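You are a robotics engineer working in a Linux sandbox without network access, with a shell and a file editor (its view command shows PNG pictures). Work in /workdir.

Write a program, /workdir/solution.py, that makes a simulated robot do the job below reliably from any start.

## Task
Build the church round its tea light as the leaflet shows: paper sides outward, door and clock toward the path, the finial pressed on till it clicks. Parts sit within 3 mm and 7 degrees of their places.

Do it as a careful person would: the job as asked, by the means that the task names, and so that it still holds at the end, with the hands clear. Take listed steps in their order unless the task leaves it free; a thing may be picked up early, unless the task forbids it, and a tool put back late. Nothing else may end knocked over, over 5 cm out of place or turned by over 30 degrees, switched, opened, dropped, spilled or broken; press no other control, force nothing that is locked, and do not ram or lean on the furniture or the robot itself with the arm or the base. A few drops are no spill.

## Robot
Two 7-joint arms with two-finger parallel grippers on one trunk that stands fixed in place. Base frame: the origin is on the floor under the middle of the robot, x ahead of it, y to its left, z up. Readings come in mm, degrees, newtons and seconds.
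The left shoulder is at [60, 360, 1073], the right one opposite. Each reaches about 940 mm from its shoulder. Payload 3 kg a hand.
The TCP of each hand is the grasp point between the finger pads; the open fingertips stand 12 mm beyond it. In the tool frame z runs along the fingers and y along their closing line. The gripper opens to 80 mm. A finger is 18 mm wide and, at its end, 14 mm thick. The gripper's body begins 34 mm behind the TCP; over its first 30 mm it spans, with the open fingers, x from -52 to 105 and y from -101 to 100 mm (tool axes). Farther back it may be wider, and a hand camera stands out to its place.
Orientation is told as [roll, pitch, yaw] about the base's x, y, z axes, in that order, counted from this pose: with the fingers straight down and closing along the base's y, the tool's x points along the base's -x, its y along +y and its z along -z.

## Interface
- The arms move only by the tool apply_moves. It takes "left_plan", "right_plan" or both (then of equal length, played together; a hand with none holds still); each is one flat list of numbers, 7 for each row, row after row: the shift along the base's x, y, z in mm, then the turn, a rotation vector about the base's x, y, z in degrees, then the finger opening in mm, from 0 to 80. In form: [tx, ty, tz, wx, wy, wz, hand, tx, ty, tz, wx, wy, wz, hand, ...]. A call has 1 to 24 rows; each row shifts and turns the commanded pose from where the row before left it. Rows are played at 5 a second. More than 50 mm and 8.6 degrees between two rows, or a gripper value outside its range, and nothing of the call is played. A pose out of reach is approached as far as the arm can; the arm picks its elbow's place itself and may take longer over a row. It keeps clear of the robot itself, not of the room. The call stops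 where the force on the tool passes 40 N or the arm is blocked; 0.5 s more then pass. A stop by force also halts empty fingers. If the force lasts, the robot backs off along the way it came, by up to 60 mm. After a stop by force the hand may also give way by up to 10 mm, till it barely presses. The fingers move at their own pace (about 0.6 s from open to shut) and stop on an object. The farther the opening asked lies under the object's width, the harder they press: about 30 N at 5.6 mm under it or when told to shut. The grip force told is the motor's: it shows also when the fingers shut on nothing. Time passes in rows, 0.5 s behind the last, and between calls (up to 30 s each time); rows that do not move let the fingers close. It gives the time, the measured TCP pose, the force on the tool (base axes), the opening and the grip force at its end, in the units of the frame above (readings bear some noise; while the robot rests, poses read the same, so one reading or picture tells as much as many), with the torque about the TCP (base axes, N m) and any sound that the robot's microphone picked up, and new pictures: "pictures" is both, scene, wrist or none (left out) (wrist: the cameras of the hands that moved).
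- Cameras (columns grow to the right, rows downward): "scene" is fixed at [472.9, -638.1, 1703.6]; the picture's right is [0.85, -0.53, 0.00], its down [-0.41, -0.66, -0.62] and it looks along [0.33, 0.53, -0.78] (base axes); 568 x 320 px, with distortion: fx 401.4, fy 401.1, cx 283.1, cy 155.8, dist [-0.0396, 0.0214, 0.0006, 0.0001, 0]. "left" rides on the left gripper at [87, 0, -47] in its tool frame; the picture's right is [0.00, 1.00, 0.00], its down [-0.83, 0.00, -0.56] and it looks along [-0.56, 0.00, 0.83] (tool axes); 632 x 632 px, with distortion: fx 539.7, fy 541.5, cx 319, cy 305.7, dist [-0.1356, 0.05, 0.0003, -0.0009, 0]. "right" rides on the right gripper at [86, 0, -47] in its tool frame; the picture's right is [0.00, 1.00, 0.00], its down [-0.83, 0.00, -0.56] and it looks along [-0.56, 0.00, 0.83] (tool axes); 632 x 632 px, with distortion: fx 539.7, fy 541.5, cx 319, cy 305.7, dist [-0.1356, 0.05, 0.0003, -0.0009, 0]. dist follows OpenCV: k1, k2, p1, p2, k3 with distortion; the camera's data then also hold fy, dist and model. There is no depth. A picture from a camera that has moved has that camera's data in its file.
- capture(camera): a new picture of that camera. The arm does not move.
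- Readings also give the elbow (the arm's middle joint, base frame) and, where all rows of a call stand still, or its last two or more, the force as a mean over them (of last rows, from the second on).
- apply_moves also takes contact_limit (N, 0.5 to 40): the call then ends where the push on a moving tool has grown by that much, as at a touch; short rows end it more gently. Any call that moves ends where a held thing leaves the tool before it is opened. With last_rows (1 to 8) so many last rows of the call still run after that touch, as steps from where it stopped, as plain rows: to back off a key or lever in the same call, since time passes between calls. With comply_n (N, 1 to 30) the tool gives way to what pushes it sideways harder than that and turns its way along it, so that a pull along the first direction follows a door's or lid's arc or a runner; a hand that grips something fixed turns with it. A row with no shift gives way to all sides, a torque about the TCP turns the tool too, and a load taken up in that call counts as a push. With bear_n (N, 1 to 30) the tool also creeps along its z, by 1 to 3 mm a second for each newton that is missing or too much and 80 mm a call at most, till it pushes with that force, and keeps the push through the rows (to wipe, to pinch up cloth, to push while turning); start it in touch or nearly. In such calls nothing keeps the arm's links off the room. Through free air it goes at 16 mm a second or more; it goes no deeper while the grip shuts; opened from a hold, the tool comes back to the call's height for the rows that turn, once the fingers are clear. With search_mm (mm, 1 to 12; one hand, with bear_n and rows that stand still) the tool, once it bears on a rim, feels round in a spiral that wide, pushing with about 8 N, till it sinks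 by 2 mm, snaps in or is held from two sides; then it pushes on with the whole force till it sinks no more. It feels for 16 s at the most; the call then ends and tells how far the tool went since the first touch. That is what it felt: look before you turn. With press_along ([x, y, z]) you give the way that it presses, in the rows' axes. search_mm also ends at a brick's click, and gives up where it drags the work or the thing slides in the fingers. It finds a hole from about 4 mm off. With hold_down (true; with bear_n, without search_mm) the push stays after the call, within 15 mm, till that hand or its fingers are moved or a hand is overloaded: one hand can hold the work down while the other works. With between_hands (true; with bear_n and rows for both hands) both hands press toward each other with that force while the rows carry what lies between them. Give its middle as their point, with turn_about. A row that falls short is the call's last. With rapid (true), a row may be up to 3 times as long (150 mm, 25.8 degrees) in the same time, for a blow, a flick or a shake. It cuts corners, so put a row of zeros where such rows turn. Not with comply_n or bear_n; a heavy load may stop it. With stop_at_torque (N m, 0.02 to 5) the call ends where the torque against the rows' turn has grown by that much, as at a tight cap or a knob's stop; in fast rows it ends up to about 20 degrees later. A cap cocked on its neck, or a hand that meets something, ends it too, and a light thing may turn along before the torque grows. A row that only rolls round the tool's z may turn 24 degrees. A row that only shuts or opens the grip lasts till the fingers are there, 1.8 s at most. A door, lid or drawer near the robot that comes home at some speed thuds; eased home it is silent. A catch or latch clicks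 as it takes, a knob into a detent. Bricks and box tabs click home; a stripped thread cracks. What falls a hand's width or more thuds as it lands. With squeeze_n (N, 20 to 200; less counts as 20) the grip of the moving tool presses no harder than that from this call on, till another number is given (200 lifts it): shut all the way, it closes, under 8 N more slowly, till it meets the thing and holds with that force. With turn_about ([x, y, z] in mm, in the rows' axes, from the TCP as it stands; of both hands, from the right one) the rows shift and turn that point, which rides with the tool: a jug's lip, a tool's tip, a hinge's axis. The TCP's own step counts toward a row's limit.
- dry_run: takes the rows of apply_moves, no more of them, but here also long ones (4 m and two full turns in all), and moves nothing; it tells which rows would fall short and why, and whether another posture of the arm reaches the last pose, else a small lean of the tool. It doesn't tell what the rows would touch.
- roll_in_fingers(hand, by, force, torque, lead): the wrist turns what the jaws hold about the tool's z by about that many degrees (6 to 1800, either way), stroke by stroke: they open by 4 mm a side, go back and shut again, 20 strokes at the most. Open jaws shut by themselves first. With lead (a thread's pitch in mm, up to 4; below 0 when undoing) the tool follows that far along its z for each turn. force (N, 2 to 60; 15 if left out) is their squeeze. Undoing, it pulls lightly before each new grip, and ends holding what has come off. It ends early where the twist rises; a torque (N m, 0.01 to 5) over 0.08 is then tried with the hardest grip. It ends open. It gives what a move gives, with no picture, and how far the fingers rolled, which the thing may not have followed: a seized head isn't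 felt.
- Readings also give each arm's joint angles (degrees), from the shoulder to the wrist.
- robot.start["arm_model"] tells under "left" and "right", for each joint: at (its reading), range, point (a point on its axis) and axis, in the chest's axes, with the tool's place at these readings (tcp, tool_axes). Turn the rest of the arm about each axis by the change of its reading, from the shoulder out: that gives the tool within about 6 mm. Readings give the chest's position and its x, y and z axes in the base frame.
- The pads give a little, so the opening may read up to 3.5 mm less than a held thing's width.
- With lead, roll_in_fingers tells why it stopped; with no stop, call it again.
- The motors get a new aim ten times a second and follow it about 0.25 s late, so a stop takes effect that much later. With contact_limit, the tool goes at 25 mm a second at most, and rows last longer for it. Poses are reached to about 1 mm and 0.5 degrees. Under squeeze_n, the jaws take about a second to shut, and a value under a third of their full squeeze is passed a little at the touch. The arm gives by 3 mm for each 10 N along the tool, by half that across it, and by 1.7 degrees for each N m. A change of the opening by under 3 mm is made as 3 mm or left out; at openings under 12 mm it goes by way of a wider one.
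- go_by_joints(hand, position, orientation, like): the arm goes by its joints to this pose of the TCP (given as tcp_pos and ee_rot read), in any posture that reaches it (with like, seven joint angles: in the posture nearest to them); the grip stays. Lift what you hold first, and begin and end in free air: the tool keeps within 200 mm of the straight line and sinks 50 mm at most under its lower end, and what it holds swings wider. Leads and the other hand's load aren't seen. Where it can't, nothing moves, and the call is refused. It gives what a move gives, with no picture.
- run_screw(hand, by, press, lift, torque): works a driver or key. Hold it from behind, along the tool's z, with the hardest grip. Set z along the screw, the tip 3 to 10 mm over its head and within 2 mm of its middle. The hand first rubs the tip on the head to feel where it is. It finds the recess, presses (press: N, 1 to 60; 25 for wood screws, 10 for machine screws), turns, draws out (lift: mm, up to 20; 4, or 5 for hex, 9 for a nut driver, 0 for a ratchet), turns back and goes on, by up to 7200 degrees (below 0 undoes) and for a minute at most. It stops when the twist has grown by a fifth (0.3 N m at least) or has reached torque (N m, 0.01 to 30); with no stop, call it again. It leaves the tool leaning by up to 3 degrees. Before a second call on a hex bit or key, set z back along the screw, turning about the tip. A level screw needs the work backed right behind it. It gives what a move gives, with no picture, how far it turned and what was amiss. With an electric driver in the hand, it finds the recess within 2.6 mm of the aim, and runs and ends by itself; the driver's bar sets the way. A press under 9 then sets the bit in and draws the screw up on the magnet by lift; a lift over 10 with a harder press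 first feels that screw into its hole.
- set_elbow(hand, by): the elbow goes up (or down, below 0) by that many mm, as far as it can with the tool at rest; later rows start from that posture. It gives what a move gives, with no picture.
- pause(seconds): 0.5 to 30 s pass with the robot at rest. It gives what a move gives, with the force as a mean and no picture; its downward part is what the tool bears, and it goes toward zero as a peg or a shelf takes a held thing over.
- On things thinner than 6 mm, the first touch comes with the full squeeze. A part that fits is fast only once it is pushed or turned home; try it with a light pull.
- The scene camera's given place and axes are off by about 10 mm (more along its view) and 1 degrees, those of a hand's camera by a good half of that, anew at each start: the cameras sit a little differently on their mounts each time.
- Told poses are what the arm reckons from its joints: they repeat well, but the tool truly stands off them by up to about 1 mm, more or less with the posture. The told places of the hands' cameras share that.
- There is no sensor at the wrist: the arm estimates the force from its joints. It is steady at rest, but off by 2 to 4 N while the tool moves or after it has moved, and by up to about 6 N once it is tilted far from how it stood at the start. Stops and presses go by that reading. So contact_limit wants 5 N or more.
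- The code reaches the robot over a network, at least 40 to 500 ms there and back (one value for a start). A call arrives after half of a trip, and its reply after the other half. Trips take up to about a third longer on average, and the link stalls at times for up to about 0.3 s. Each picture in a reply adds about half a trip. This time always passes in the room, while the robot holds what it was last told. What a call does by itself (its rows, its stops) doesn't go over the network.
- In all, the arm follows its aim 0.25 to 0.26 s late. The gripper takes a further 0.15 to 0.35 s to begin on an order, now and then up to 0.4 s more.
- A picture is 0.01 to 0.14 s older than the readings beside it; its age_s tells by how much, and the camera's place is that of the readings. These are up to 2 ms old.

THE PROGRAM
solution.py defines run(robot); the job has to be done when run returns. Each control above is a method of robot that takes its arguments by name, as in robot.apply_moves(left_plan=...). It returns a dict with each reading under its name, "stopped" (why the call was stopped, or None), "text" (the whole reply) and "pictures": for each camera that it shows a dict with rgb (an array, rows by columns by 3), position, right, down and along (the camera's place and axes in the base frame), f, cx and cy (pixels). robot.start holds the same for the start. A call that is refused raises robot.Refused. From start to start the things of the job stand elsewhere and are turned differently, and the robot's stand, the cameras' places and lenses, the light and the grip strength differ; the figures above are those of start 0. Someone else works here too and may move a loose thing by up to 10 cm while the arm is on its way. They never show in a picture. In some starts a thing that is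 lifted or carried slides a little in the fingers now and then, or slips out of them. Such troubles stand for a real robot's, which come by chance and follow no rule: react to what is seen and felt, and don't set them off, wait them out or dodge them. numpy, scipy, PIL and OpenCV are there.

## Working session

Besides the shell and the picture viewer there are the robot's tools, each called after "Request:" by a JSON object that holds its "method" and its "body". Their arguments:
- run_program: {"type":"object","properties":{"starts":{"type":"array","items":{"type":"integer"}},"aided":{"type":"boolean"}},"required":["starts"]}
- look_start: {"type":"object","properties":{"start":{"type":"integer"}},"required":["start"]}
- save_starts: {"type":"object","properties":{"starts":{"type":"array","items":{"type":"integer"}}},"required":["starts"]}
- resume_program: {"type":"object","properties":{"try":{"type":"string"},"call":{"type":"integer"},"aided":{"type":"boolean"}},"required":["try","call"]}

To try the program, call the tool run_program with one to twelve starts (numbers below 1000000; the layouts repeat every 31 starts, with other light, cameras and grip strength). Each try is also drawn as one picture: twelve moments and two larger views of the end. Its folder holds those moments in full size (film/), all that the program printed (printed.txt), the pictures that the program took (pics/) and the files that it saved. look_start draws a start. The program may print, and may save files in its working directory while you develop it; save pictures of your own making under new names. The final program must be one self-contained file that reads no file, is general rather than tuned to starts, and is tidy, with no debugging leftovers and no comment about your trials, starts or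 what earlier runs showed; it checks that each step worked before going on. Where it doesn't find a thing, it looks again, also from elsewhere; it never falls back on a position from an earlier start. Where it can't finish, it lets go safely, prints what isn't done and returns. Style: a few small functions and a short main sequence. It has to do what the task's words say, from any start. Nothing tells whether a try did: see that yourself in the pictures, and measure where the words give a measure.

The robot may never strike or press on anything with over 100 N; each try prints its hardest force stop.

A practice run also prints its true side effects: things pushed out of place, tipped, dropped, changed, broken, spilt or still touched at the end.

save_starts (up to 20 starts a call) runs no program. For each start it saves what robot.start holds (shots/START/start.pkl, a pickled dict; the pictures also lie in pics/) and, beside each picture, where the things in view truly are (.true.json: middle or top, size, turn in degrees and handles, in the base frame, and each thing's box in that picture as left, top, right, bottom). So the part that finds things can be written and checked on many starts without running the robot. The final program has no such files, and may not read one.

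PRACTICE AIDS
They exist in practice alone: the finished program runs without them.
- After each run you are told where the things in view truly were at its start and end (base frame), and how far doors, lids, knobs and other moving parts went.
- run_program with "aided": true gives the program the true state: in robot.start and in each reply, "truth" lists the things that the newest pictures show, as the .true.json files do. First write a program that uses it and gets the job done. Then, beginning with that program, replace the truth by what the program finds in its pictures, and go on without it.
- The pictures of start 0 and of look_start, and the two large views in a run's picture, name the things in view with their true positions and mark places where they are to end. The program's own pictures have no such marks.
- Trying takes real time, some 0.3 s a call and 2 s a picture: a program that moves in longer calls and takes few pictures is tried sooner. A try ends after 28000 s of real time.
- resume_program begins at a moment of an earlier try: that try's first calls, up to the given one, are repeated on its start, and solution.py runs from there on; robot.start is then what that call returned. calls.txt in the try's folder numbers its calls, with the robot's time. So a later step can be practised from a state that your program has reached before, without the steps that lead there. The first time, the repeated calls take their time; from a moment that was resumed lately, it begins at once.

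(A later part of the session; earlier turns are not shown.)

View /workdir/my/scenes0.png

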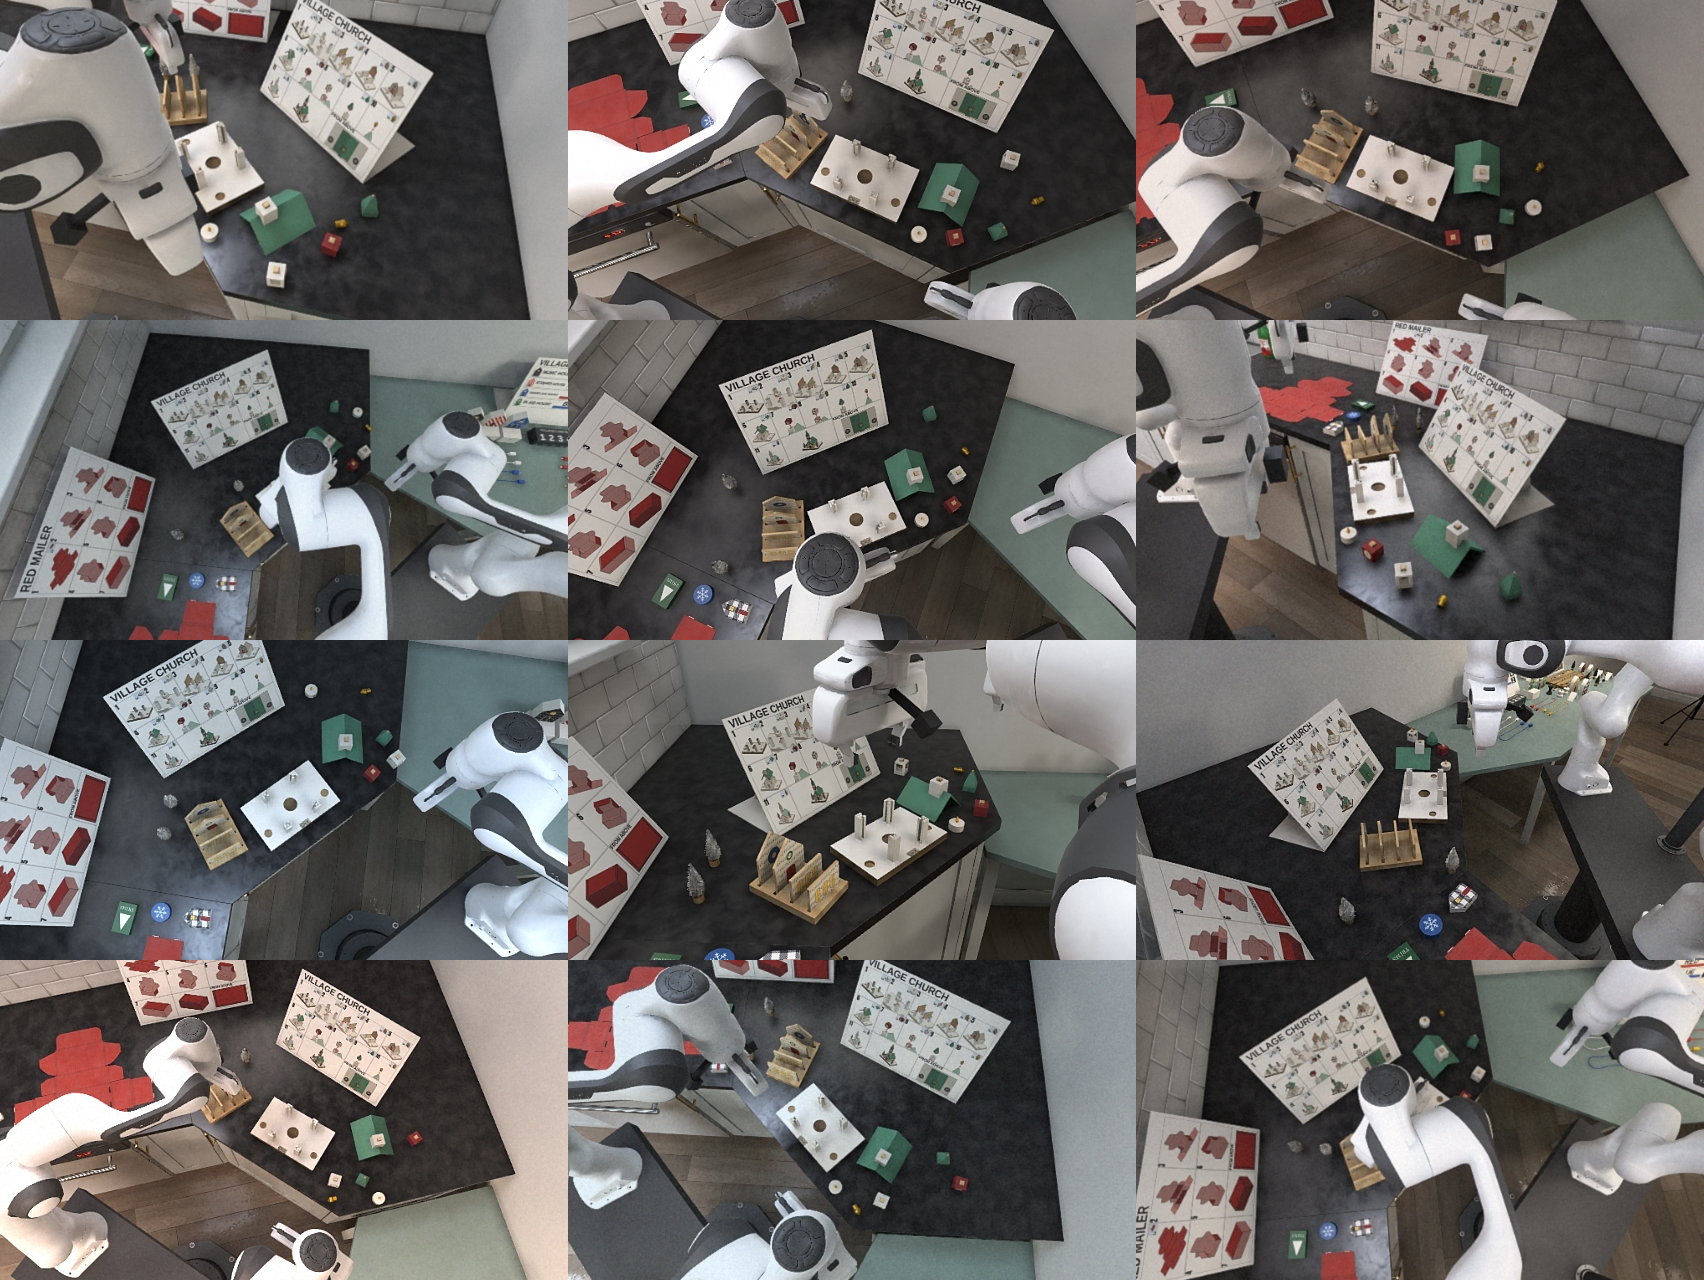

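```bash
cd /workdir; cat > tab.py <<'E'
import json,pickle,glob
from collections import defaultdict
A=defaultdict(list)
for s in range(31):
    T={}
    for c in ['scene','left','right']:
        for t in json.load(open(f'shots/{s}/pics/000_{c}.true.json'))['things']:
            k=(t['name'],tuple(t.get('centre',[0])))
            if k not in T: T[k]=t
    d=pickle.load(open(f'shots/{s}/start.pkl','rb'))
    for t in T.values(): A[t['name']].append((s,t))
    A['L'].append((s,{'centre':d['left_tcp_pos'],'yaw':d['left_ee_rot'][2]}))
    A['R'].append((s,{'centre':d['right_tcp_pos'],'yaw':d['right_ee_rot'][2]}))
for n,l in A.items():
    if n in('window wall','blue window gable'): continue
    print('##',n,l[0][1].get('size'),len(l))
    print(' | '.join(f"{s}:{[int(x) for x in t.get('centre',[])]}".replace(' ','')+f"{t.get('yaw','')}"+(f" t{t['tilt']}" if t.get('tilt') else '') for s,t in l))
E
python3 tab.py
```

```text
## church base [240.0, 150.0, 82.0] 31
0:[652,-32,951]-90.0 | 1:[652,-32,951]-90.0 | 2:[652,-32,951]-90.0 | 3:[652,-32,951]-90.0 | 4:[652,-32,951]-90.0 | 5:[652,-32,951]-90.0 | 6:[652,-32,951]-90.0 | 7:[652,-32,951]-90.0 | 8:[723,-32,951]-90.0 | 9:[711,-87,951]-90.0 | 10:[652,-32,951]-90.0 | 11:[652,-32,951]-90.0 | 12:[652,-32,951]-90.0 | 13:[652,-32,951]-90.0 | 14:[652,-32,951]-90.0 | 15:[723,-32,951]-90.0 | 16:[687,-67,951]-90.0 | 17:[687,-67,951]-90.0 | 18:[652,-32,951]-90.0 | 19:[338,-483,951]-135.0 | 20:[652,-32,951]-90.0 | 21:[723,-103,951]-90.0 | 22:[652,-32,951]-90.0 | 23:[652,-32,951]-90.0 | 24:[652,-32,951]-90.0 | 25:[652,-32,951]-90.0 | 26:[652,-32,951]-90.0 | 27:[652,-32,951]-90.0 | 28:[652,-32,951]-90.0 | 29:[652,-32,951]-90.0 | 30:[652,-32,951]-90.0
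## battery tea light [38.0, 38.0, 36.0] 31
0:[562,-196,928]26.0 | 1:[574,-212,928]-55.0 | 2:[707,-375,928]99.0 | 3:[743,-458,928]88.0 | 4:[582,-202,928]-49.0 | 5:[561,-189,928]66.0 | 6:[900,-295,928]-150.0 | 7:[587,-204,928]-45.0 | 8:[648,-208,928]-50.0 | 9:[673,-432,928]-32.0 | 10:[568,-199,928]-75.0 | 11:[858,-337,928]-164.0 | 12:[836,-348,928]-127.0 | 13:[561,-219,928]-128.0 | 14:[577,-199,928]-41.0 | 15:[749,-378,928]-21.0 | 16:[622,-239,928]-45.0 | 17:[620,-252,928]-51.0 | 18:[566,-221,928]119.0 | 19:[171,-559,928]-90.0 | 20:[587,-204,928]-45.0 | 21:[658,-275,928]-45.0 | 22:[587,-204,928]-45.0 | 23:[587,-204,928]-45.0 | 24:[576,-201,928]-52.0 | 25:[546,-193,928]-98.0 | 26:[558,-196,928]-140.0 | 27:[860,-389,928]-19.0 | 28:[720,-242,928]-26.0 | 29:[546,-271,928]78.0 | 30:[545,-192,928]-35.0
## red door gable [88.0, 6.0, 118.0] 31
0:[674,197,975]-115.0 | 1:[676,180,975]-105.0 | 2:[677,173,975]-93.0 | 3:[675,185,975]-90.0 | 4:[723,162,975]-108.0 | 5:[675,190,975]-83.0 | 6:[729,181,975]-97.0 | 7:[699,218,975]-75.0 | 8:[830,208,975]-79.0 | 9:[709,176,975]-114.0 | 10:[753,207,975]-64.0 | 11:[700,179,975]-117.0 | 12:[701,194,975]-83.0 | 13:[714,187,975]-104.0 | 14:[673,178,975]-90.0 | 15:[798,154,975]-110.0 | 16:[716,138,975]-94.0 | 17:[739,145,975]-92.0 | 18:[669,215,975]-55.0 | 19:[503,-355,975]-146.0 | 20:[733,175,975]-108.0 | 21:[744,107,975]-90.0 | 22:[673,178,975]-90.0 | 23:[695,207,975]-96.0 | 24:[686,217,975]-113.0 | 25:[682,201,975]-102.0 | 26:[735,165,975]-101.0 | 27:[685,172,975]-98.0 | 28:[678,193,975]-81.0 | 29:[679,169,975]-111.0 | 30:[677,179,975]-94.0
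## church roof [120.0, 132.0, 91.0] 31
0:[705,-244,955]-90.0 | 1:[705,-244,955]-90.0 | 2:[748,-209,955]-71.0 | 3:[728,-244,955]-81.0 | 4:[718,-230,955]-99.0 | 5:[780,-270,955]27.0 | 6:[716,-270,955]-126.0 | 7:[705,-244,955]-90.0 | 8:[772,-256,955]-90.0 | 9:[839,-320,955]-48.0 | 10:[742,-223,955]-73.0 | 11:[737,-256,955]-106.0 | 12:[757,-226,955]-76.0 | 13:[738,-244,955]-67.0 | 14:[705,-244,955]-90.0 | 15:[862,-318,955]-38.0 | 16:[754,-293,955]-57.0 | 17:[792,-301,955]-77.0 | 18:[808,-334,955]125.0 | 19:[267,-682,955]-140.0 | 20:[717,-245,955]-81.0 | 21:[789,-301,955]-85.0 | 22:[747,-229,955]-103.0 | 23:[705,-244,955]-90.0 | 24:[794,-227,955]62.0 | 25:[718,-226,955]-77.0 | 26:[695,-247,955]-114.0 | 27:[730,-267,955]-60.0 | 28:[835,-314,955]-140.0 | 29:[705,-244,955]-90.0 | 30:[706,-241,955]-82.0
## clock block [34.0, 34.0, 38.0] 31
0:[767,-363,929]34.0 | 1:[603,-293,929]-56.0 | 2:[559,-210,929]-61.0 | 3:[587,-275,929]-82.0 | 4:[588,-302,929]-80.0 | 5:[611,-252,929]-55.0 | 6:[587,-275,929]-82.0 | 7:[584,-307,929]31.0 | 8:[657,-316,929]38.0 | 9:[909,-440,929]-26.0 | 10:[843,-432,929]-59.0 | 11:[559,-187,929]-171.0 | 12:[608,-292,929]-79.0 | 13:[851,-368,929]-137.0 | 14:[622,-336,929]-135.0 | 15:[813,-462,929]-32.0 | 16:[836,-477,929]-168.0 | 17:[827,-452,929]22.0 | 18:[633,-307,929]-118.0 | 19:[286,-825,929]119.0 | 20:[597,-300,929]-83.0 | 21:[843,-535,929]-56.0 | 22:[657,-315,929]159.0 | 23:[584,-288,929]-75.0 | 24:[639,-269,929]126.0 | 25:[589,-276,929]-74.0 | 26:[598,-312,929]-92.0 | 27:[640,-339,929]-53.0 | 28:[596,-247,929]114.0 | 29:[865,-323,929]171.0 | 30:[842,-375,929]180.0
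## belfry [34.0, 34.0, 48.0] 31
0:[632,-359,934]50.0 | 1:[848,-353,934]95.0 | 2:[575,-284,934]117.0 | 3:[595,-345,934]-95.0 | 4:[662,-355,934]-83.0 | 5:[663,-340,934]85.0 | 6:[578,-357,934]-90.0 | 7:[874,-322,934]111.0 | 8:[787,-418,934]-118.0 | 9:[647,-284,934]14.0 | 10:[639,-315,934]-156.0 | 11:[575,-287,934]-86.0 | 12:[765,-455,934]13.0 | 13:[608,-326,934]135.0 | 14:[879,-309,934]73.0 | 15:[662,-349,934]86.0 | 16:[610,-310,934]42.0 | 17:[699,-429,934]-28.0 | 18:[736,-420,934]149.0 | 19:[164,-858,934]-171.0 | 20:[828,-325,934]92.0 | 21:[624,-323,934]-53.0 | 22:[567,-265,934]89.0 | 23:[756,-372,934]144.0 | 24:[553,-334,934]-108.0 | 25:[597,-359,934]-102.0 | 26:[650,-382,934]47.0 | 27:[570,-303,934]-118.0 | 28:[642,-354,934]-104.0 | 29:[676,-400,934]-6.0 | 30:[549,-292,934]70.0
## spire [34.0, 34.0, 63.0] 31
0:[896,-335,941]-126.0 | 1:[662,-385,941]-133.0 | 2:[660,-319,941]104.0 | 3:[820,-399,941]42.0 | 4:[880,-378,941]-8.0 | 5:[870,-414,941]7.0 | 6:[651,-376,941]-78.0 | 7:[673,-394,941]-67.0 | 8:[702,-391,941]47.0 | 9:[698,-360,941]5.0 | 10:[862,-349,941]-43.0 | 11:[667,-383,941]-75.0 | 12:[555,-206,941]-157.0 | 13:[678,-398,941]-55.0 | 14:[778,-453,941]-109.0 | 15:[755,-263,941]-85.0 | 16:[916,-375,941]-97.0 | 17:[794,-503,941]62.0 | 18:[747,-185,941]41.0 | 19:[90,-638,941]-28.0 | 20:[660,-371,941]65.0 | 21:[870,-469,941]-93.0 | 22:[822,-373,941]-134.0 | 23:[854,-282,941]-64.0 | 24:[657,-388,941]-171.0 | 25:[660,-399,941]9.0 | 26:[857,-408,941]151.0 | 27:[581,-231,941]-112.0 | 28:[721,-355,941]-138.0 | 29:[861,-421,941]139.0 | 30:[766,-476,941]-160.0
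## snowy tree [36.0, 36.0, 95.0] 61
0:[682,354,957]13.0 | 0:[753,300,957]166.0 | 1:[689,370,957]101.0 | 1:[847,113,957]-171.0 | 2:[796,113,957]-48.0 | 2:[754,278,957]-147.0 | 3:[785,383,957]137.0 | 3:[791,115,957]-77.0 | 4:[667,355,957]-79.0 | 4:[891,266,957]-152.0 | 5:[835,270,957]-42.0 | 5:[754,313,957]164.0 | 6:[854,234,957]-166.0 | 6:[788,297,957]53.0 | 7:[868,304,957]39.0 | 7:[790,379,957]80.0 | 8:[639,262,957]-145.0 | 8:[880,412,957]119.0 | 9:[854,195,957]-40.0 | 9:[820,298,957]29.0 | 10:[639,302,957]86.0 | 10:[788,388,957]-77.0 | 11:[795,243,957]136.0 | 11:[876,300,957]-36.0 | 12:[812,301,957]-31.0 | 12:[748,364,957]126.0 | 13:[658,355,957]162.0 | 13:[848,230,957]119.0 | 14:[891,270,957]-126.0 | 14:[811,277,957]140.0 | 15:[843,296,957]-157.0 | 16:[819,296,957]83.0 | 16:[916,212,957]9.0 | 17:[724,352,957]-9.0 | 17:[940,248,957]-70.0 | 18:[712,369,957]-141.0 | 18:[821,311,957]150.0 | 19:[738,-358,957]-83.0 | 19:[630,-304,957]-43.0 | 20:[832,288,957]171.0 | 20:[752,371,957]131.0 | 21:[843,282,957]-62.0 | 21:[738,296,957]-101.0 | 22:[820,231,957]10.0 | 22:[777,298,957]31.0 | 23:[735,399,957]98.0 | 23:[785,306,957]-61.0 | 24:[755,389,957]79.0 | 24:[845,314,957]14.0 | 25:[711,355,957]-68.0 | 25:[780,106,957]-25.0 | 26:[572,244,957]-26.0 | 26:[708,363,957]-128.0 | 27:[743,384,957]-17.0 | 27:[817,250,957]-40.0 | 28:[700,359,957]-62.0 | 28:[780,373,957]-96.0 | 29:[674,355,957]100.0 | 29:[747,272,957]-72.0 | 30:[798,273,957]-13.0 | 30:[726,328,957]77.0
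## finial [19.0, 19.0, 30.0] 30
0:[818,-332,919]-25.0 t94 | 1:[776,-449,919]138.0 t94 | 2:[817,-359,919]-12.0 t94 | 3:[662,-443,919]-178.0 t94 | 4:[726,-422,919]10.0 t94 | 5:[728,-411,919]50.0 t94 | 6:[801,-427,919]68.0 t94 | 7:[752,-452,919]-148.0 t94 | 8:[793,-495,919]-60.0 t94 | 9:[592,-307,919]137.0 t94 | 10:[572,-287,919]-101.0 t94 | 11:[831,-410,919]-31.0 t94 | 12:[687,-424,919]-41.0 t94 | 13:[760,-417,919]30.0 t94 | 14:[775,-153,919]-50.0 t94 | 15:[728,-433,919]115.0 t94 | 16:[747,-469,919]-113.0 t94 | 17:[638,-342,919]95.0 t94 | 18:[737,-250,919]-92.0 t94 | 20:[700,-420,919]90.0 t94 | 21:[797,-501,919]49.0 t94 | 22:[739,-451,919]-175.0 t94 | 23:[807,-442,919]65.0 t94 | 24:[758,-457,919]28.0 t94 | 25:[792,-352,919]77.0 t94 | 26:[767,-379,919]88.0 t94 | 27:[665,-418,919]-114.0 t94 | 28:[686,-313,919]95.0 t94 | 29:[774,-453,919]-158.0 t94 | 30:[637,-341,919]135.0 t94
## wall holder [116.0, 165.0, 18.0] 26
0:[655,206,919]-115.0 | 1:[656,185,919]-105.0 | 2:[656,174,919]-93.0 | 3:[654,185,919]-90.0 | 4:[703,168,919]-108.0 | 5:[654,187,919]-83.0 | 7:[679,212,919]-75.0 | 8:[810,204,919]-79.0 | 9:[690,184,919]-114.0 | 10:[734,198,919]-64.0 | 11:[681,189,919]-117.0 | 12:[680,191,919]-83.0 | 13:[694,192,919]-104.0 | 14:[652,178,919]-90.0 | 15:[778,161,919]-110.0 | 16:[695,139,919]-94.0 | 17:[718,145,919]-92.0 | 18:[652,203,919]-55.0 | 21:[723,107,919]-90.0 | 22:[652,178,919]-90.0 | 24:[667,225,919]-113.0 | 25:[661,205,919]-102.0 | 27:[664,175,919]-98.0 | 28:[658,190,919]-81.0 | 29:[660,177,919]-111.0 | 30:[656,180,919]-94.0
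## leaflet [420.0, 193.0, 265.0] 2
0:[1005,-51,1043]-84.0 | 15:[1052,-45,1043]-83.0
## L None 31
0:[637,113,1163]0.1 | 1:[641,136,1207]0.2 | 2:[514,140,1180]0.1 | 3:[561,49,1262]0.1 | 4:[478,75,1241]0.0 | 5:[477,86,1252]0.1 | 6:[423,570,1164]0.0 | 7:[543,148,1256]0.0 | 8:[593,134,1233]0.0 | 9:[664,165,1159]0.0 | 10:[569,108,1230]0.0 | 11:[595,94,1241]0.1 | 12:[596,132,1206]0.0 | 13:[518,98,1164]0.0 | 14:[618,177,1165]0.0 | 15:[669,121,1168]0.0 | 16:[538,100,1159]0.1 | 17:[557,62,1252]0.1 | 18:[652,148,1211]0.1 | 19:[484,-34,1201]0.0 | 20:[422,571,1180]0.0 | 21:[555,7,1162]0.0 | 22:[504,111,1222]0.1 | 23:[414,584,1165]0.1 | 24:[550,101,1192]0.0 | 25:[615,85,1196]0.0 | 26:[419,575,1179]0.0 | 27:[549,96,1252]0.0 | 28:[555,72,1247]0.0 | 29:[640,108,1195]0.1 | 30:[661,177,1153]0.0
## R None 31
0:[483,-337,1258]0.0 | 1:[425,-349,1190]0.0 | 2:[433,-345,1166]0.0 | 3:[440,-281,1156]0.1 | 4:[448,-362,1222]-0.1 | 5:[452,-397,1211]0.0 | 6:[440,-283,1228]-0.1 | 7:[593,-360,1200]0.0 | 8:[466,-318,1243]0.0 | 9:[407,-314,1193]0.0 | 10:[467,-271,1171]0.1 | 11:[413,-346,1246]0.1 | 12:[550,-288,1172]0.0 | 13:[431,-377,1201]0.0 | 14:[421,-324,1244]0.0 | 15:[432,-353,1182]0.1 | 16:[454,-281,1240]0.2 | 17:[503,-397,1184]0.0 | 18:[603,-303,1181]0.0 | 19:[375,-400,1259]0.0 | 20:[563,-361,1167]0.0 | 21:[531,-388,1170]0.0 | 22:[481,-396,1201]0.1 | 23:[455,-245,1234]0.0 | 24:[426,-358,1180]0.1 | 25:[438,-301,1198]0.0 | 26:[452,-285,1248]0.1 | 27:[570,-382,1171]0.0 | 28:[506,-415,1172]0.1 | 29:[466,-360,1160]0.0 | 30:[521,-393,1252]0.1
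## house ornament [50.0, 75.0, 18.0] 25
1:[551,354,919]-40.0 | 2:[551,354,919]-40.0 | 4:[551,354,919]-40.0 | 5:[552,354,919]-40.0 | 7:[552,354,919]-40.0 | 8:[622,354,919]-40.0 | 9:[587,318,919]-40.0 | 10:[551,354,919]-40.0 | 11:[551,354,919]-40.0 | 12:[552,354,919]-40.0 | 13:[551,354,919]-40.0 | 14:[552,354,919]-40.0 | 15:[622,354,919]-40.0 | 16:[587,318,919]-40.0 | 17:[587,318,919]-40.0 | 18:[551,354,919]-40.0 | 19:[540,-140,919]-85.0 | 21:[622,283,919]-40.0 | 22:[551,354,919]-40.0 | 24:[551,354,919]-40.0 | 25:[552,354,919]-40.0 | 27:[552,354,919]-40.0 | 28:[552,354,919]-40.0 | 29:[551,354,919]-40.0 | 30:[551,354,919]-40.0
## glitter tin [52.0, 52.0, 18.0] 14
1:[620,422,919]-45.0 | 7:[620,422,919]-45.0 | 8:[691,422,919]-45.0 | 12:[620,422,919]-45.0 | 13:[620,422,919]-45.0 | 14:[620,422,919]-45.0 | 15:[691,422,919]-45.0 | 16:[655,387,919]-45.0 | 18:[620,422,919]-45.0 | 21:[691,351,919]-45.0 | 24:[620,422,919]-45.0 | 25:[620,422,919]-45.0 | 29:[620,422,919]-45.0 | 30:[620,422,919]-45.0
## red mailer [196.0, 108.0, 3.0] 4
6:[387,620,911]-45.0 | 20:[387,620,911]-45.0 | 23:[387,620,911]-45.0 | 26:[387,620,911]-45.0
## red mailer right outer wall None 4
6:[480,526,911] | 20:[480,526,911] | 23:[480,526,911] | 26:[480,527,911]
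## red mailer right front ear None 3
6:[410,475,911] | 19:[525,46,911] | 20:[410,475,911]
## red mailer right inner wall None 2
9:[568,439,911] | 19:[612,-42,911]
## red mailer right wall top None 1
19:[612,-5,911]
## red mailer front wall None 2
23:[325,558,911] | 26:[325,558,911]
```

```bash
cd /workdir; cat > lib0.py <<'E'
import numpy as np, cv2, pickle
from scipy.spatial.transform import Rotation as Rot
R0=np.diag([-1.,1,-1])
def rpy(r,p,y): return Rot.from_euler('xyz',[r,p,y],degrees=True).as_matrix()@R0
class Arm:
    def __init__(s,robot,name,st):
        s.r=robot;s.n=name;s.st=st;s.open=st['last'][name+'_opening']
    @property
    def pos(s): return np.array(s.st['last'][s.n+'_tcp_pos'],float)
    @property
    def R(s): return rpy(*s.st['last'][s.n+'_ee_rot'])
    def go(s,p=None,R=None,op=None,step=45,rstep=8,**kw):
        p=s.pos if p is None else np.array(p,float); R=s.R if R is None else R
        if op is not None: s.open=op
        d=p-s.pos; w=np.degrees(Rot.from_matrix(R@s.R.T).as_rotvec())
        n=int(max(1,np.ceil(np.linalg.norm(d)/step),np.ceil(np.linalg.norm(w)/rstep)))
        row=list(d/n)+list(w/n)+[min(80,s.open)]
        while n>0:
            k=min(n,24);n-=k
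            r=s.r.apply_moves(**{s.n+'_plan':[float(x) for x in row]*k},**kw); s.st['last']=r
            if r['stopped']: print('STOP',r['stopped']);break
        return r
    def pic(s,name=None):
        r=s.r.capture(camera=s.n); p=r['pictures'][s.n]
        if name:
            q=dict(p);q['tcp']=s.pos;q['R']=s.R;q['truth']=r.get('truth');pickle.dump(q,open(name+'.pkl','wb'))
        return p
    def look(s,target,dist,R,name=None):
        cam=np.array([87,0,-47.]);al=np.array([-.56,0,.83])
        p=np.array(target)-R@(cam+al*dist)
        r=s.go(p,R); print(name,p.round(),s.pos, r[s.n+'_joint angles'])
        return s.pic(name)
E
cat lib0.py > solution.py; cat >> solution.py <<'E'
def run(robot):
    st={'last':robot.start}
    L=Arm(robot,'left',st);R=Arm(robot,'right',st)
    print(robot.start.get('truth'))
    L.go([500,400,1250])
    R.go([550,-200,1250])
    for i,(y,z) in enumerate([(-50,1043),(70,1100),(-50,1100),(-170,1100),(-170,1010),(-50,1010),(70,1010)]):
        x=990+(z-1043)*0.45+(y+51)*-0.1
        R.look([x,y,z],420 if i==0 else 200,rpy(0,-25,6),f'leaf{i}')
    print(st['last']['text'])
E
```

```text
(no output)
```

Request:
{"method": "run_program", "body": {"starts": [0], "aided": true}}

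```text
start 0: the program ran to its end; ended at 16 s after 16 calls; force stops 0; side effects: none; picture: runs/004_start0/film.png
truly, at the start (base frame, mm): church base middle [652.0, -32.0, 951.0], turned -90.0 degrees; battery tea light middle [562.0, -196.0, 928.0], turned 26.0 degrees; window wall middle [598.0, 233.0, 949.0], turned -115.0 degrees; window wall middle [636.0, 215.0, 949.0], turned -115.0 degrees; red door gable middle [674.0, 197.0, 975.0], turned -115.0 degrees; blue window gable middle [712.0, 180.0, 975.0], turned -115.0 degrees; church roof middle [705.0, -244.0, 955.0], turned -90.0 degrees; clock block middle [767.0, -363.0, 929.0], turned 34.0 degrees; belfry middle [632.0, -359.0, 934.0], turned 50.0 degrees; spire middle [896.0, -335.0, 941.0], turned -126.0 degrees; snowy tree middle [682.0, 354.0, 957.0], turned 13.0 degrees; snowy tree middle [753.0, 300.0, 957.0], turned 166.0 degrees; finial middle [818.0, -332.0, 919.0], turned -25.0 degrees; wall holder middle [655.0, 206.0, 919.0], turned -115.0 degrees; leaflet middle [1005.0, -51.0, 1043.0], turned -84.0 degrees
truly, at the end (base frame, mm): church base middle [652.0, -32.0, 951.0], turned -90.0 degrees; battery tea light middle [562.0, -196.0, 928.0], turned 26.0 degrees; window wall middle [598.0, 233.0, 949.0], turned -115.0 degrees; window wall middle [636.0, 215.0, 949.0], turned -115.0 degrees; red door gable middle [674.0, 197.0, 975.0], turned -115.0 degrees; blue window gable middle [712.0, 180.0, 975.0], turned -115.0 degrees; church roof middle [705.0, -244.0, 955.0], turned -90.0 degrees; clock block middle [767.0, -363.0, 929.0], turned 34.0 degrees; belfry middle [632.0, -359.0, 934.0], turned 50.0 degrees; spire middle [896.0, -335.0, 941.0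], turned -126.0 degrees; snowy tree middle [682.0, 354.0, 957.0], turned 13.0 degrees; snowy tree middle [753.0, 300.0, 957.0], turned 166.0 degrees; finial middle [818.0, -332.0, 919.0], turned -25.0 degrees; leaflet middle [1005.0, -51.0, 1043.0], turned -84.0 degrees; house ornament middle [551.0, 354.0, 919.0], turned -40.0 degrees; red mailer right inner wall middle [533.0, 474.0, 911.0], turned to 0.0 degrees (shut 90.0, open 0.0)
truly, parts that move: red mailer right inner wall turns from 90 (shut) to 0 (open) degrees: 0 at the start, 0 to 0 on the way, 0 at the end
.0]}, {'name': 'belfry', 'centre': [632.0, -359.0, 934.0], 'size': [34.0, 34.0, 48.0], 'yaw': 50.0, 'tilt': 0, 'foot_top_z': [910.0, 958.0]}, {'name': 'spire', 'centre': [896.0, -335.0, 941.0], 'size': [34.0, 34.0, 63.0], 'yaw': -126.0, 'tilt': 0, 'foot_top_z': [910.0, 973.0]}, {'name': 'snowy tree', 'centre': [682.0, 354.0, 957.0], 'size': [36.0, 36.0, 95.0], 'yaw': 13.0, 'tilt': 0, 'foot_top_z': [910.0, 1005.0]}, {'name': 'snowy tree', 'centre': [753.0, 300.0, 957.0], 'size': [36.0, 36.0, 95.0], 'yaw': 166.0, 'tilt': 0, 'foot_top_z': [910.0, 1005.0]}, {'name': 'finial', 'centre': [818.0, -332.0, 919.0], 'size': [19.0, 19.0, 30.0], 'yaw': -25.0, 'tilt': 94, 'foot_top_z': [909.0, 930.0]}, {'name': 'wall holder', 'centre': [655.0, 206.0, 919.0], 'size': [116.0, 165.0, 18.0], 'yaw': -115.0, 'tilt': 0, 'foot_top_z': [910.0, 928.0]}, {'name': 'leaflet', 'centre': [1005.0, -51.0, 1043.0], 'size': [420.0, 193.0, 265.0], 'yaw': -84.0, 'tilt': 0, 'foot_top_z': [910.0, 1175.0]}]
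leaf0 [ 730.  -77. 1254.] [ 730.3  -79.4 1253.8] [12.9, 18.1, 14.4, 76.0, -13.9, 63.2, 23.5]
leaf1 [ 931.   62. 1197.] [ 800.9  -28.7 1233.4] [23.3, 50.6, 9.8, 25.1, -16.8, 81.1, 21.1]
leaf2 [ 943.  -58. 1197.] [ 801.7  -28.3 1232.3] [23.2, 49.6, 9.2, 27.2, -16.3, 79.9, 21.2]
leaf3 [ 955. -178. 1197.] [ 804.3  -32.7 1230.6] [22.7, 49.5, 9.4, 27.7, -16.2, 79.5, 20.9]
leaf4 [ 915. -178. 1107.] [ 879.9 -134.4 1144. ] [15.0, 57.4, 4.4, 26.9, -8.5, 71.2, 11.5]
leaf5 [ 903.  -58. 1107.] [ 879.  -132.1 1141.9] [15.8, 54.1, 1.7, 33.1, -6.2, 68.1, 11.5]
leaf6 [ 891.   62. 1107.] [ 878.6 -123.6 1139.6] [17.1, 57.8, 0.0, 26.8, -4.8, 70.8, 11.6]
t: 15.3
left_tcp_pos: [501.2, 398.3, 1249.7]
left_ee_rot: [0.0, 0.0, 0.0]
left_contact_force: [0.6, 1.0, 0.1]
left_moment: [0.01, -0.13, -0.1]
left_opening: 79.9
left_grip_force: 0.0
left_joint angles: [5.3, -20.8, -8.3, 114.0, -2.9, 86.6, -2.2]
left_elbow: [25.1, 374.9, 1397.0]
right_tcp_pos: [878.6, -123.6, 1139.6]
right_ee_rot: [0.1, -25.1, 6.0]
right_contact_force: [0.3, -0.4, -0.2]
right_moment: [0.11, -0.07, -0.06]
right_opening: 79.9
right_grip_force: 0.1
right_joint angles: [17.1, 57.8, 0.0, 26.8, -4.8, 70.8, 11.6]
right_elbow: [358.0, -269.0, 1172.0]
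right hand out of reach, approached as far as the arm can: row 1 (row 1: the arm is stretched; short by 30.0 mm and 0.0 degrees)
right joints allow a turn about the tool's z of: [110.0, -220.0]
chest position: [0.2, 0.3, 1073.2]
chest axes: [[1.0, 0.0, -0.0001], [0.0, 1.0, -0.0002], [0.0001, 0.0002, 1.0]]
```

```bash
cd /workdir; ls -R runs/004_start0 | head -60; cat runs/004_start0/calls.txt | cut -c1-200; python3 -c "
import pickle,cv2,glob
for i in [0,4,5]:
    p=pickle.load(open(glob.glob(f'runs/004_start0/**/leaf{i}.pkl',recursive=True)[0],'rb'))
    cv2.imwrite(f'my/leaf{i}.png',cv2.resize(p['rgb'][::-1,::-1,::-1],None,fx=2,fy=2,interpolation=cv2.INTER_CUBIC))
"
```

```text
runs/004_start0:
calls.txt
film
film.png
leaf0.pkl
leaf1.pkl
leaf2.pkl
leaf3.pkl
leaf4.pkl
leaf5.pkl
leaf6.pkl
pics
printed.txt
solution.py

runs/004_start0/film:
00_0s.png
01_0s.png
02_7s.png
03_7s.png
04_7s.png
05_7s.png
06_12s.png
07_12s.png
08_12s.png
09_12s.png
10_16s.png
11_16s.png

runs/004_start0/pics:
000_left.json
000_left.png
000_right.json
000_right.png
000_scene.json
000_scene.png
005_right.json
005_right.png
007_right.json
007_right.png
009_right.json
009_right.png
012_right.json
012_right.png
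014_right.json
014_right.png
016_right.json
016_right.png
018_right.json
018_right.png
1 3.0 s apply_moves
2 4.4 s apply_moves
3 6.7 s apply_moves
4 6.8 s capture
5 8.7 s apply_moves
6 8.8 s capture
7 10.4 s apply_moves
8 10.6 s capture
9 11.7 s apply_moves
10 11.8 s capture
11 13.3 s apply_moves
12 13.5 s capture
13 14.3 s apply_moves
14 14.4 s capture
15 15.3 s apply_moves
16 15.4 s capture
```

View /workdir/my/leaf0.png

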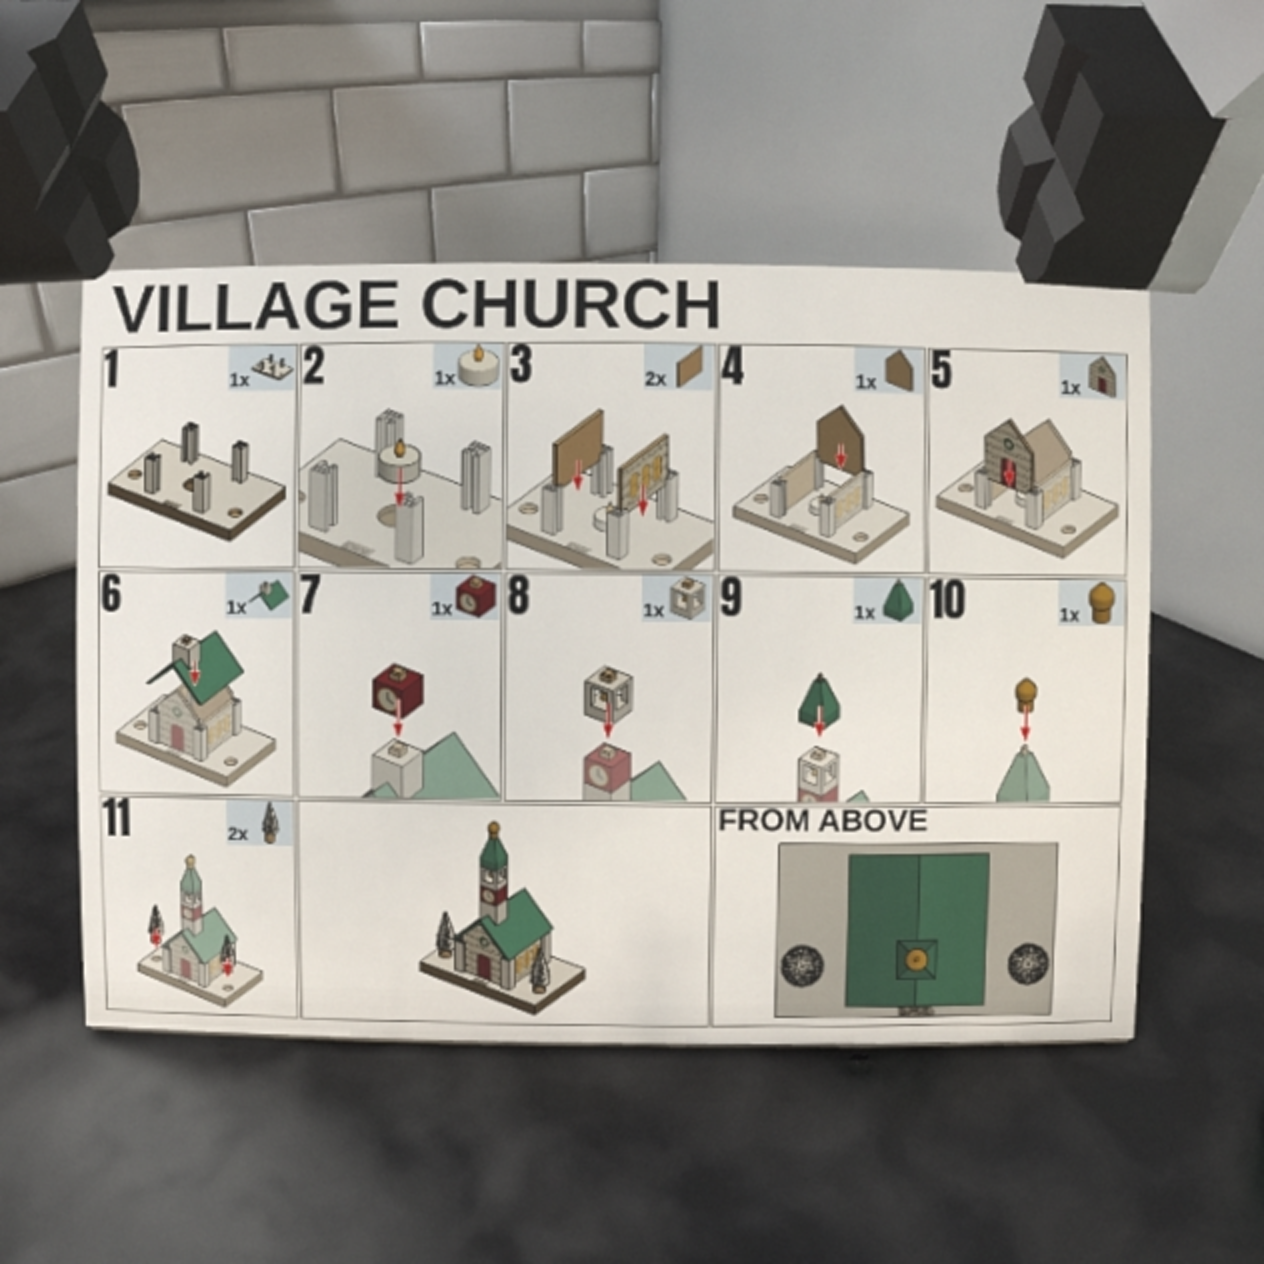

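View /workdir/runs/004_start0/film.png

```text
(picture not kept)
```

```bash
cd /workdir; cat lib0.py > solution.py; cat >> solution.py <<'E'
def run(robot):
    st={'last':robot.start}
    L=Arm(robot,'left',st);R=Arm(robot,'right',st)
    L.go([500,400,1250])
    R.go([550,-200,1250])
    B=[652,-32,950]
    R.look(B,300,rpy(0,34,0),'base_top')
    R.look(B,260,rpy(0,0,0),'base_0')
    R.look(B,260,rpy(0,-20,0),'base_1')
    R.look(B,260,rpy(0,0,60),'base_2')
    R.look([652+50,-32-45,980],170,rpy(0,20,0),'post_a')
    R.look([652-50,-32-45,980],170,rpy(0,20,0),'post_b')
    R.look([705,-244,955],260,rpy(0,20,0),'roof_0')
    R.look([705,-244,955],260,rpy(0,-25,0),'roof_1')
    R.look([705,-244,955],260,rpy(0,-10,70),'roof_2')
    R.look([767,-363,929],190,rpy(0,0,0),'clock_0')
    R.look([800,-345,929],190,rpy(0,0,70),'clock_1')
    R.look([800,-345,929],190,rpy(0,0,-70),'clock_2')
    R.look([632,-359,929],190,rpy(0,0,0),'belfry_0')
    R.look([896,-335,941],190,rpy(0,0,0),'spire_0')
    R.look([562,-196,928],190,rpy(0,0,0),'tea_0')
    R.go([500,-350,1250],rpy(0,0,0))
    H=[655,206,950]
    L.look(H,300,rpy(0,34,-25),'hold_top')
    L.look(H,280,rpy(0,0,-25),'hold_0')
    L.look(H,280,rpy(0,0,-75),'hold_1')
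    L.look(H,280,rpy(0,0,45),'hold_2')
    L.look([720,330,957],220,rpy(0,-15,40),'tree_0')
    print(st['last']['text'])
E
```

```text
(no output)
```

Request:
{"method": "run_program", "body": {"starts": [0], "aided": true}}

```text
start 0: the program ran to its end; ended at 55 s after 43 calls; force stops 0; side effects: none; picture: runs/005_start0/film.png
truly, at the start (base frame, mm): church base middle [652.0, -32.0, 951.0], turned -90.0 degrees; battery tea light middle [562.0, -196.0, 928.0], turned 26.0 degrees; window wall middle [598.0, 233.0, 949.0], turned -115.0 degrees; window wall middle [636.0, 215.0, 949.0], turned -115.0 degrees; red door gable middle [674.0, 197.0, 975.0], turned -115.0 degrees; blue window gable middle [712.0, 180.0, 975.0], turned -115.0 degrees; church roof middle [705.0, -244.0, 955.0], turned -90.0 degrees; clock block middle [767.0, -363.0, 929.0], turned 34.0 degrees; belfry middle [632.0, -359.0, 934.0], turned 50.0 degrees; spire middle [896.0, -335.0, 941.0], turned -126.0 degrees; snowy tree middle [682.0, 354.0, 957.0], turned 13.0 degrees; snowy tree middle [753.0, 300.0, 957.0], turned 166.0 degrees; finial middle [818.0, -332.0, 919.0], turned -25.0 degrees; wall holder middle [655.0, 206.0, 919.0], turned -115.0 degrees; leaflet middle [1005.0, -51.0, 1043.0], turned -84.0 degrees
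truly, at the end (base frame, mm): church base middle [652.0, -32.0, 951.0], turned -90.0 degrees; battery tea light middle [562.0, -196.0, 928.0], turned 26.0 degrees; window wall middle [598.0, 233.0, 949.0], turned -115.0 degrees; window wall middle [636.0, 215.0, 949.0], turned -115.0 degrees; red door gable middle [674.0, 197.0, 975.0], turned -115.0 degrees; blue window gable middle [712.0, 180.0, 975.0], turned -115.0 degrees; church roof middle [705.0, -244.0, 955.0], turned -90.0 degrees; clock block middle [767.0, -363.0, 929.0], turned 34.0 degrees; belfry middle [632.0, -359.0, 934.0], turned 50.0 degrees; spire middle [896.0, -335.0, 941.0], turned -126.0 degrees; snowy tree middle [682.0, 354.0, 957.0], turned 13.0 degrees; snowy tree middle [753.0, 300.0, 957.0], turned 166.0 degrees; finial middle [818.0, -332.0, 919.0], turned -25.0 degrees; wall holder middle [655.0, 206.0, 919.0], turned -115.0 degrees; house ornament middle [551.0, 354.0, 919.0], turned -40.0 degrees; glitter tin middle [620.0, 422.0, 919.0], turned -45.0 degrees
truly, parts that move: red mailer right back ear turns from 90 (shut) to 0 (open) degrees: 0 at the start, 0 to 0 on the way, 0 at the end
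19.] [ 593.5  -31.6 1118.7] [17.4, 12.8, 15.8, 95.3, -3.3, 72.5, 34.0]
base_1 [ 539.  -32. 1089.] [ 539.2  -30.9 1088.4] [19.8, -2.4, 16.9, 123.7, -16.3, 43.5, 47.0]
base_2 [ 623.  -83. 1119.] [ 622.1  -83.4 1119.2] [14.0, 12.6, 13.5, 95.4, -2.8, 72.3, -31.8]
post_a [ 726.  -77. 1071.] [ 709.7  -77.5 1078.5] [20.0, 57.6, 6.9, 25.7, -0.4, 113.2, 15.0]
post_b [ 626.  -77. 1071.] [ 626.7  -78.1 1070.6] [18.0, 28.0, 7.7, 77.4, 4.9, 92.8, 24.8]
roof_0 [ 708. -244. 1134.] [ 707.3 -243.8 1134.1] [7.5, 39.1, 3.0, 49.6, 1.7, 111.2, 10.1]
roof_1 [ 581. -244. 1083.] [ 581.  -243.1 1083. ] [8.2, -12.7, 5.0, 139.4, -10.0, 29.0, 21.3]
roof_2 [ 675. -326. 1111.] [ 675.  -326.  1111.4] [10.0, 8.7, -9.9, 102.6, 11.7, 66.1, -74.6]
clock_0 [ 748. -363. 1040.] [ 748.4 -363.2 1039.1] [13.8, 27.5, -17.5, 86.1, 8.4, 67.8, -4.7]
clock_1 [ 793. -363. 1040.] [ 792.9 -363.3 1040. ] [3.3, 36.4, -5.2, 70.5, 3.6, 73.3, -72.2]
clock_2 [ 793. -327. 1040.] [ 792.9 -327.3 1040. ] [20.3, 39.3, -26.7, 69.7, 17.4, 75.0, 64.5]
belfry_0 [ 613. -359. 1040.] [ 613.1 -358.2 1039.6] [21.9, 2.8, -22.0, 120.3, 1.2, 56.8, -1.1]
spire_0 [ 877. -335. 1052.] [ 842.6 -338.2 1049.9] [6.3, 60.8, -16.5, 27.2, 14.1, 93.0, -0.7]
tea_0 [ 543. -196. 1039.] [ 542.2 -195.8 1038.8] [29.7, -4.6, -10.7, 129.0, -1.0, 55.4, 19.7]
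hold_top [ 697.  187. 1163.] [ 664.4  220.1 1176.3] [15.2, 49.3, -0.8, 25.1, -5.1, 133.9, -9.1]
hold_0 [ 592.  235. 1135.] [ 591.5  235.4 1135.2] [18.4, -2.5, -5.1, 112.0, -0.2, 70.6, -11.6]
hold_1 [ 637.  273. 1135.] [ 637.5  273.1 1135. ] [15.2, 4.3, -6.9, 103.6, 0.8, 72.3, -67.3]
hold_2 [ 606.  157. 1135.] [ 604.5  156.3 1134.7] [23.4, 3.7, -2.9, 104.6, 0.0, 71.7, 65.8]
tree_0 [ 666.  285. 1079.] [ 666.7  285.1 1079. ] [17.5, 6.0, -8.2, 112.7, -12.8, 52.6, 56.4]
t: 54.8
left_tcp_pos: [666.7, 285.1, 1079.0]
left_ee_rot: [0.1, -14.4, 40.0]
left_contact_force: [0.4, -0.1, -0.5]
left_moment: [0.13, -0.06, 0.0]
left_opening: 79.9
left_grip_force: 0.2
left_joint angles: [17.5, 6.0, -8.2, 112.7, -12.8, 52.6, 56.4]
left_elbow: [171.8, 337.0, 1379.0]
right_tcp_pos: [500.5, -350.2, 1250.1]
right_ee_rot: [0.1, 0.1, -0.1]
right_contact_force: [-0.2, -1.3, -0.3]
right_moment: [0.07, 0.07, -0.15]
right_opening: 79.9
right_grip_force: 0.0
right_joint angles: [24.5, -22.2, -18.5, 114.1, -6.8, 87.2, 7.7]
right_elbow: [28.2, -403.0, 1395.1]
left joints allow a turn about the tool's z of: [260.0, -60.0]
chest position: [0.1, -0.1, 1073.2]
chest axes: [[1.0, 0.0, 0.0], [0.0, 1.0, 0.0002], [0.0, -0.0002, 1.0]]
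```

```bash
cd /workdir; cat > mont.py <<'E'
import pickle,cv2,sys,numpy as np
def mont(d,names,out,cols=2,s=1.0):
    ims=[]
    for n in names:
        p=pickle.load(open(f'{d}/{n}.pkl','rb'))
        im=np.ascontiguousarray(p['rgb'][::-1,::-1,::-1]); im=cv2.resize(im,None,fx=s,fy=s,interpolation=cv2.INTER_CUBIC)
        cv2.putText(im,n,(200,20),0,.6,(0,255,255),1); ims.append(im)
    while len(ims)%cols: ims.append(ims[0]*0)
    cv2.imwrite(out,np.vstack([np.hstack(ims[i:i+cols]) for i in range(0,len(ims),cols)]))
if __name__=='__main__': mont(sys.argv[1],sys.argv[4:],sys.argv[2],int(sys.argv[3]))
E
D=runs/005_start0
python3 mont.py $D my/a.png 3 base_top base_0 base_1 base_2 post_a post_b
python3 mont.py $D my/b.png 3 roof_0 roof_1 roof_2 clock_0 clock_1 clock_2
python3 mont.py $D my/c.png 3 belfry_0 spire_0 tea_0 hold_0 hold_2 tree_0
```

```text
(no output)
```

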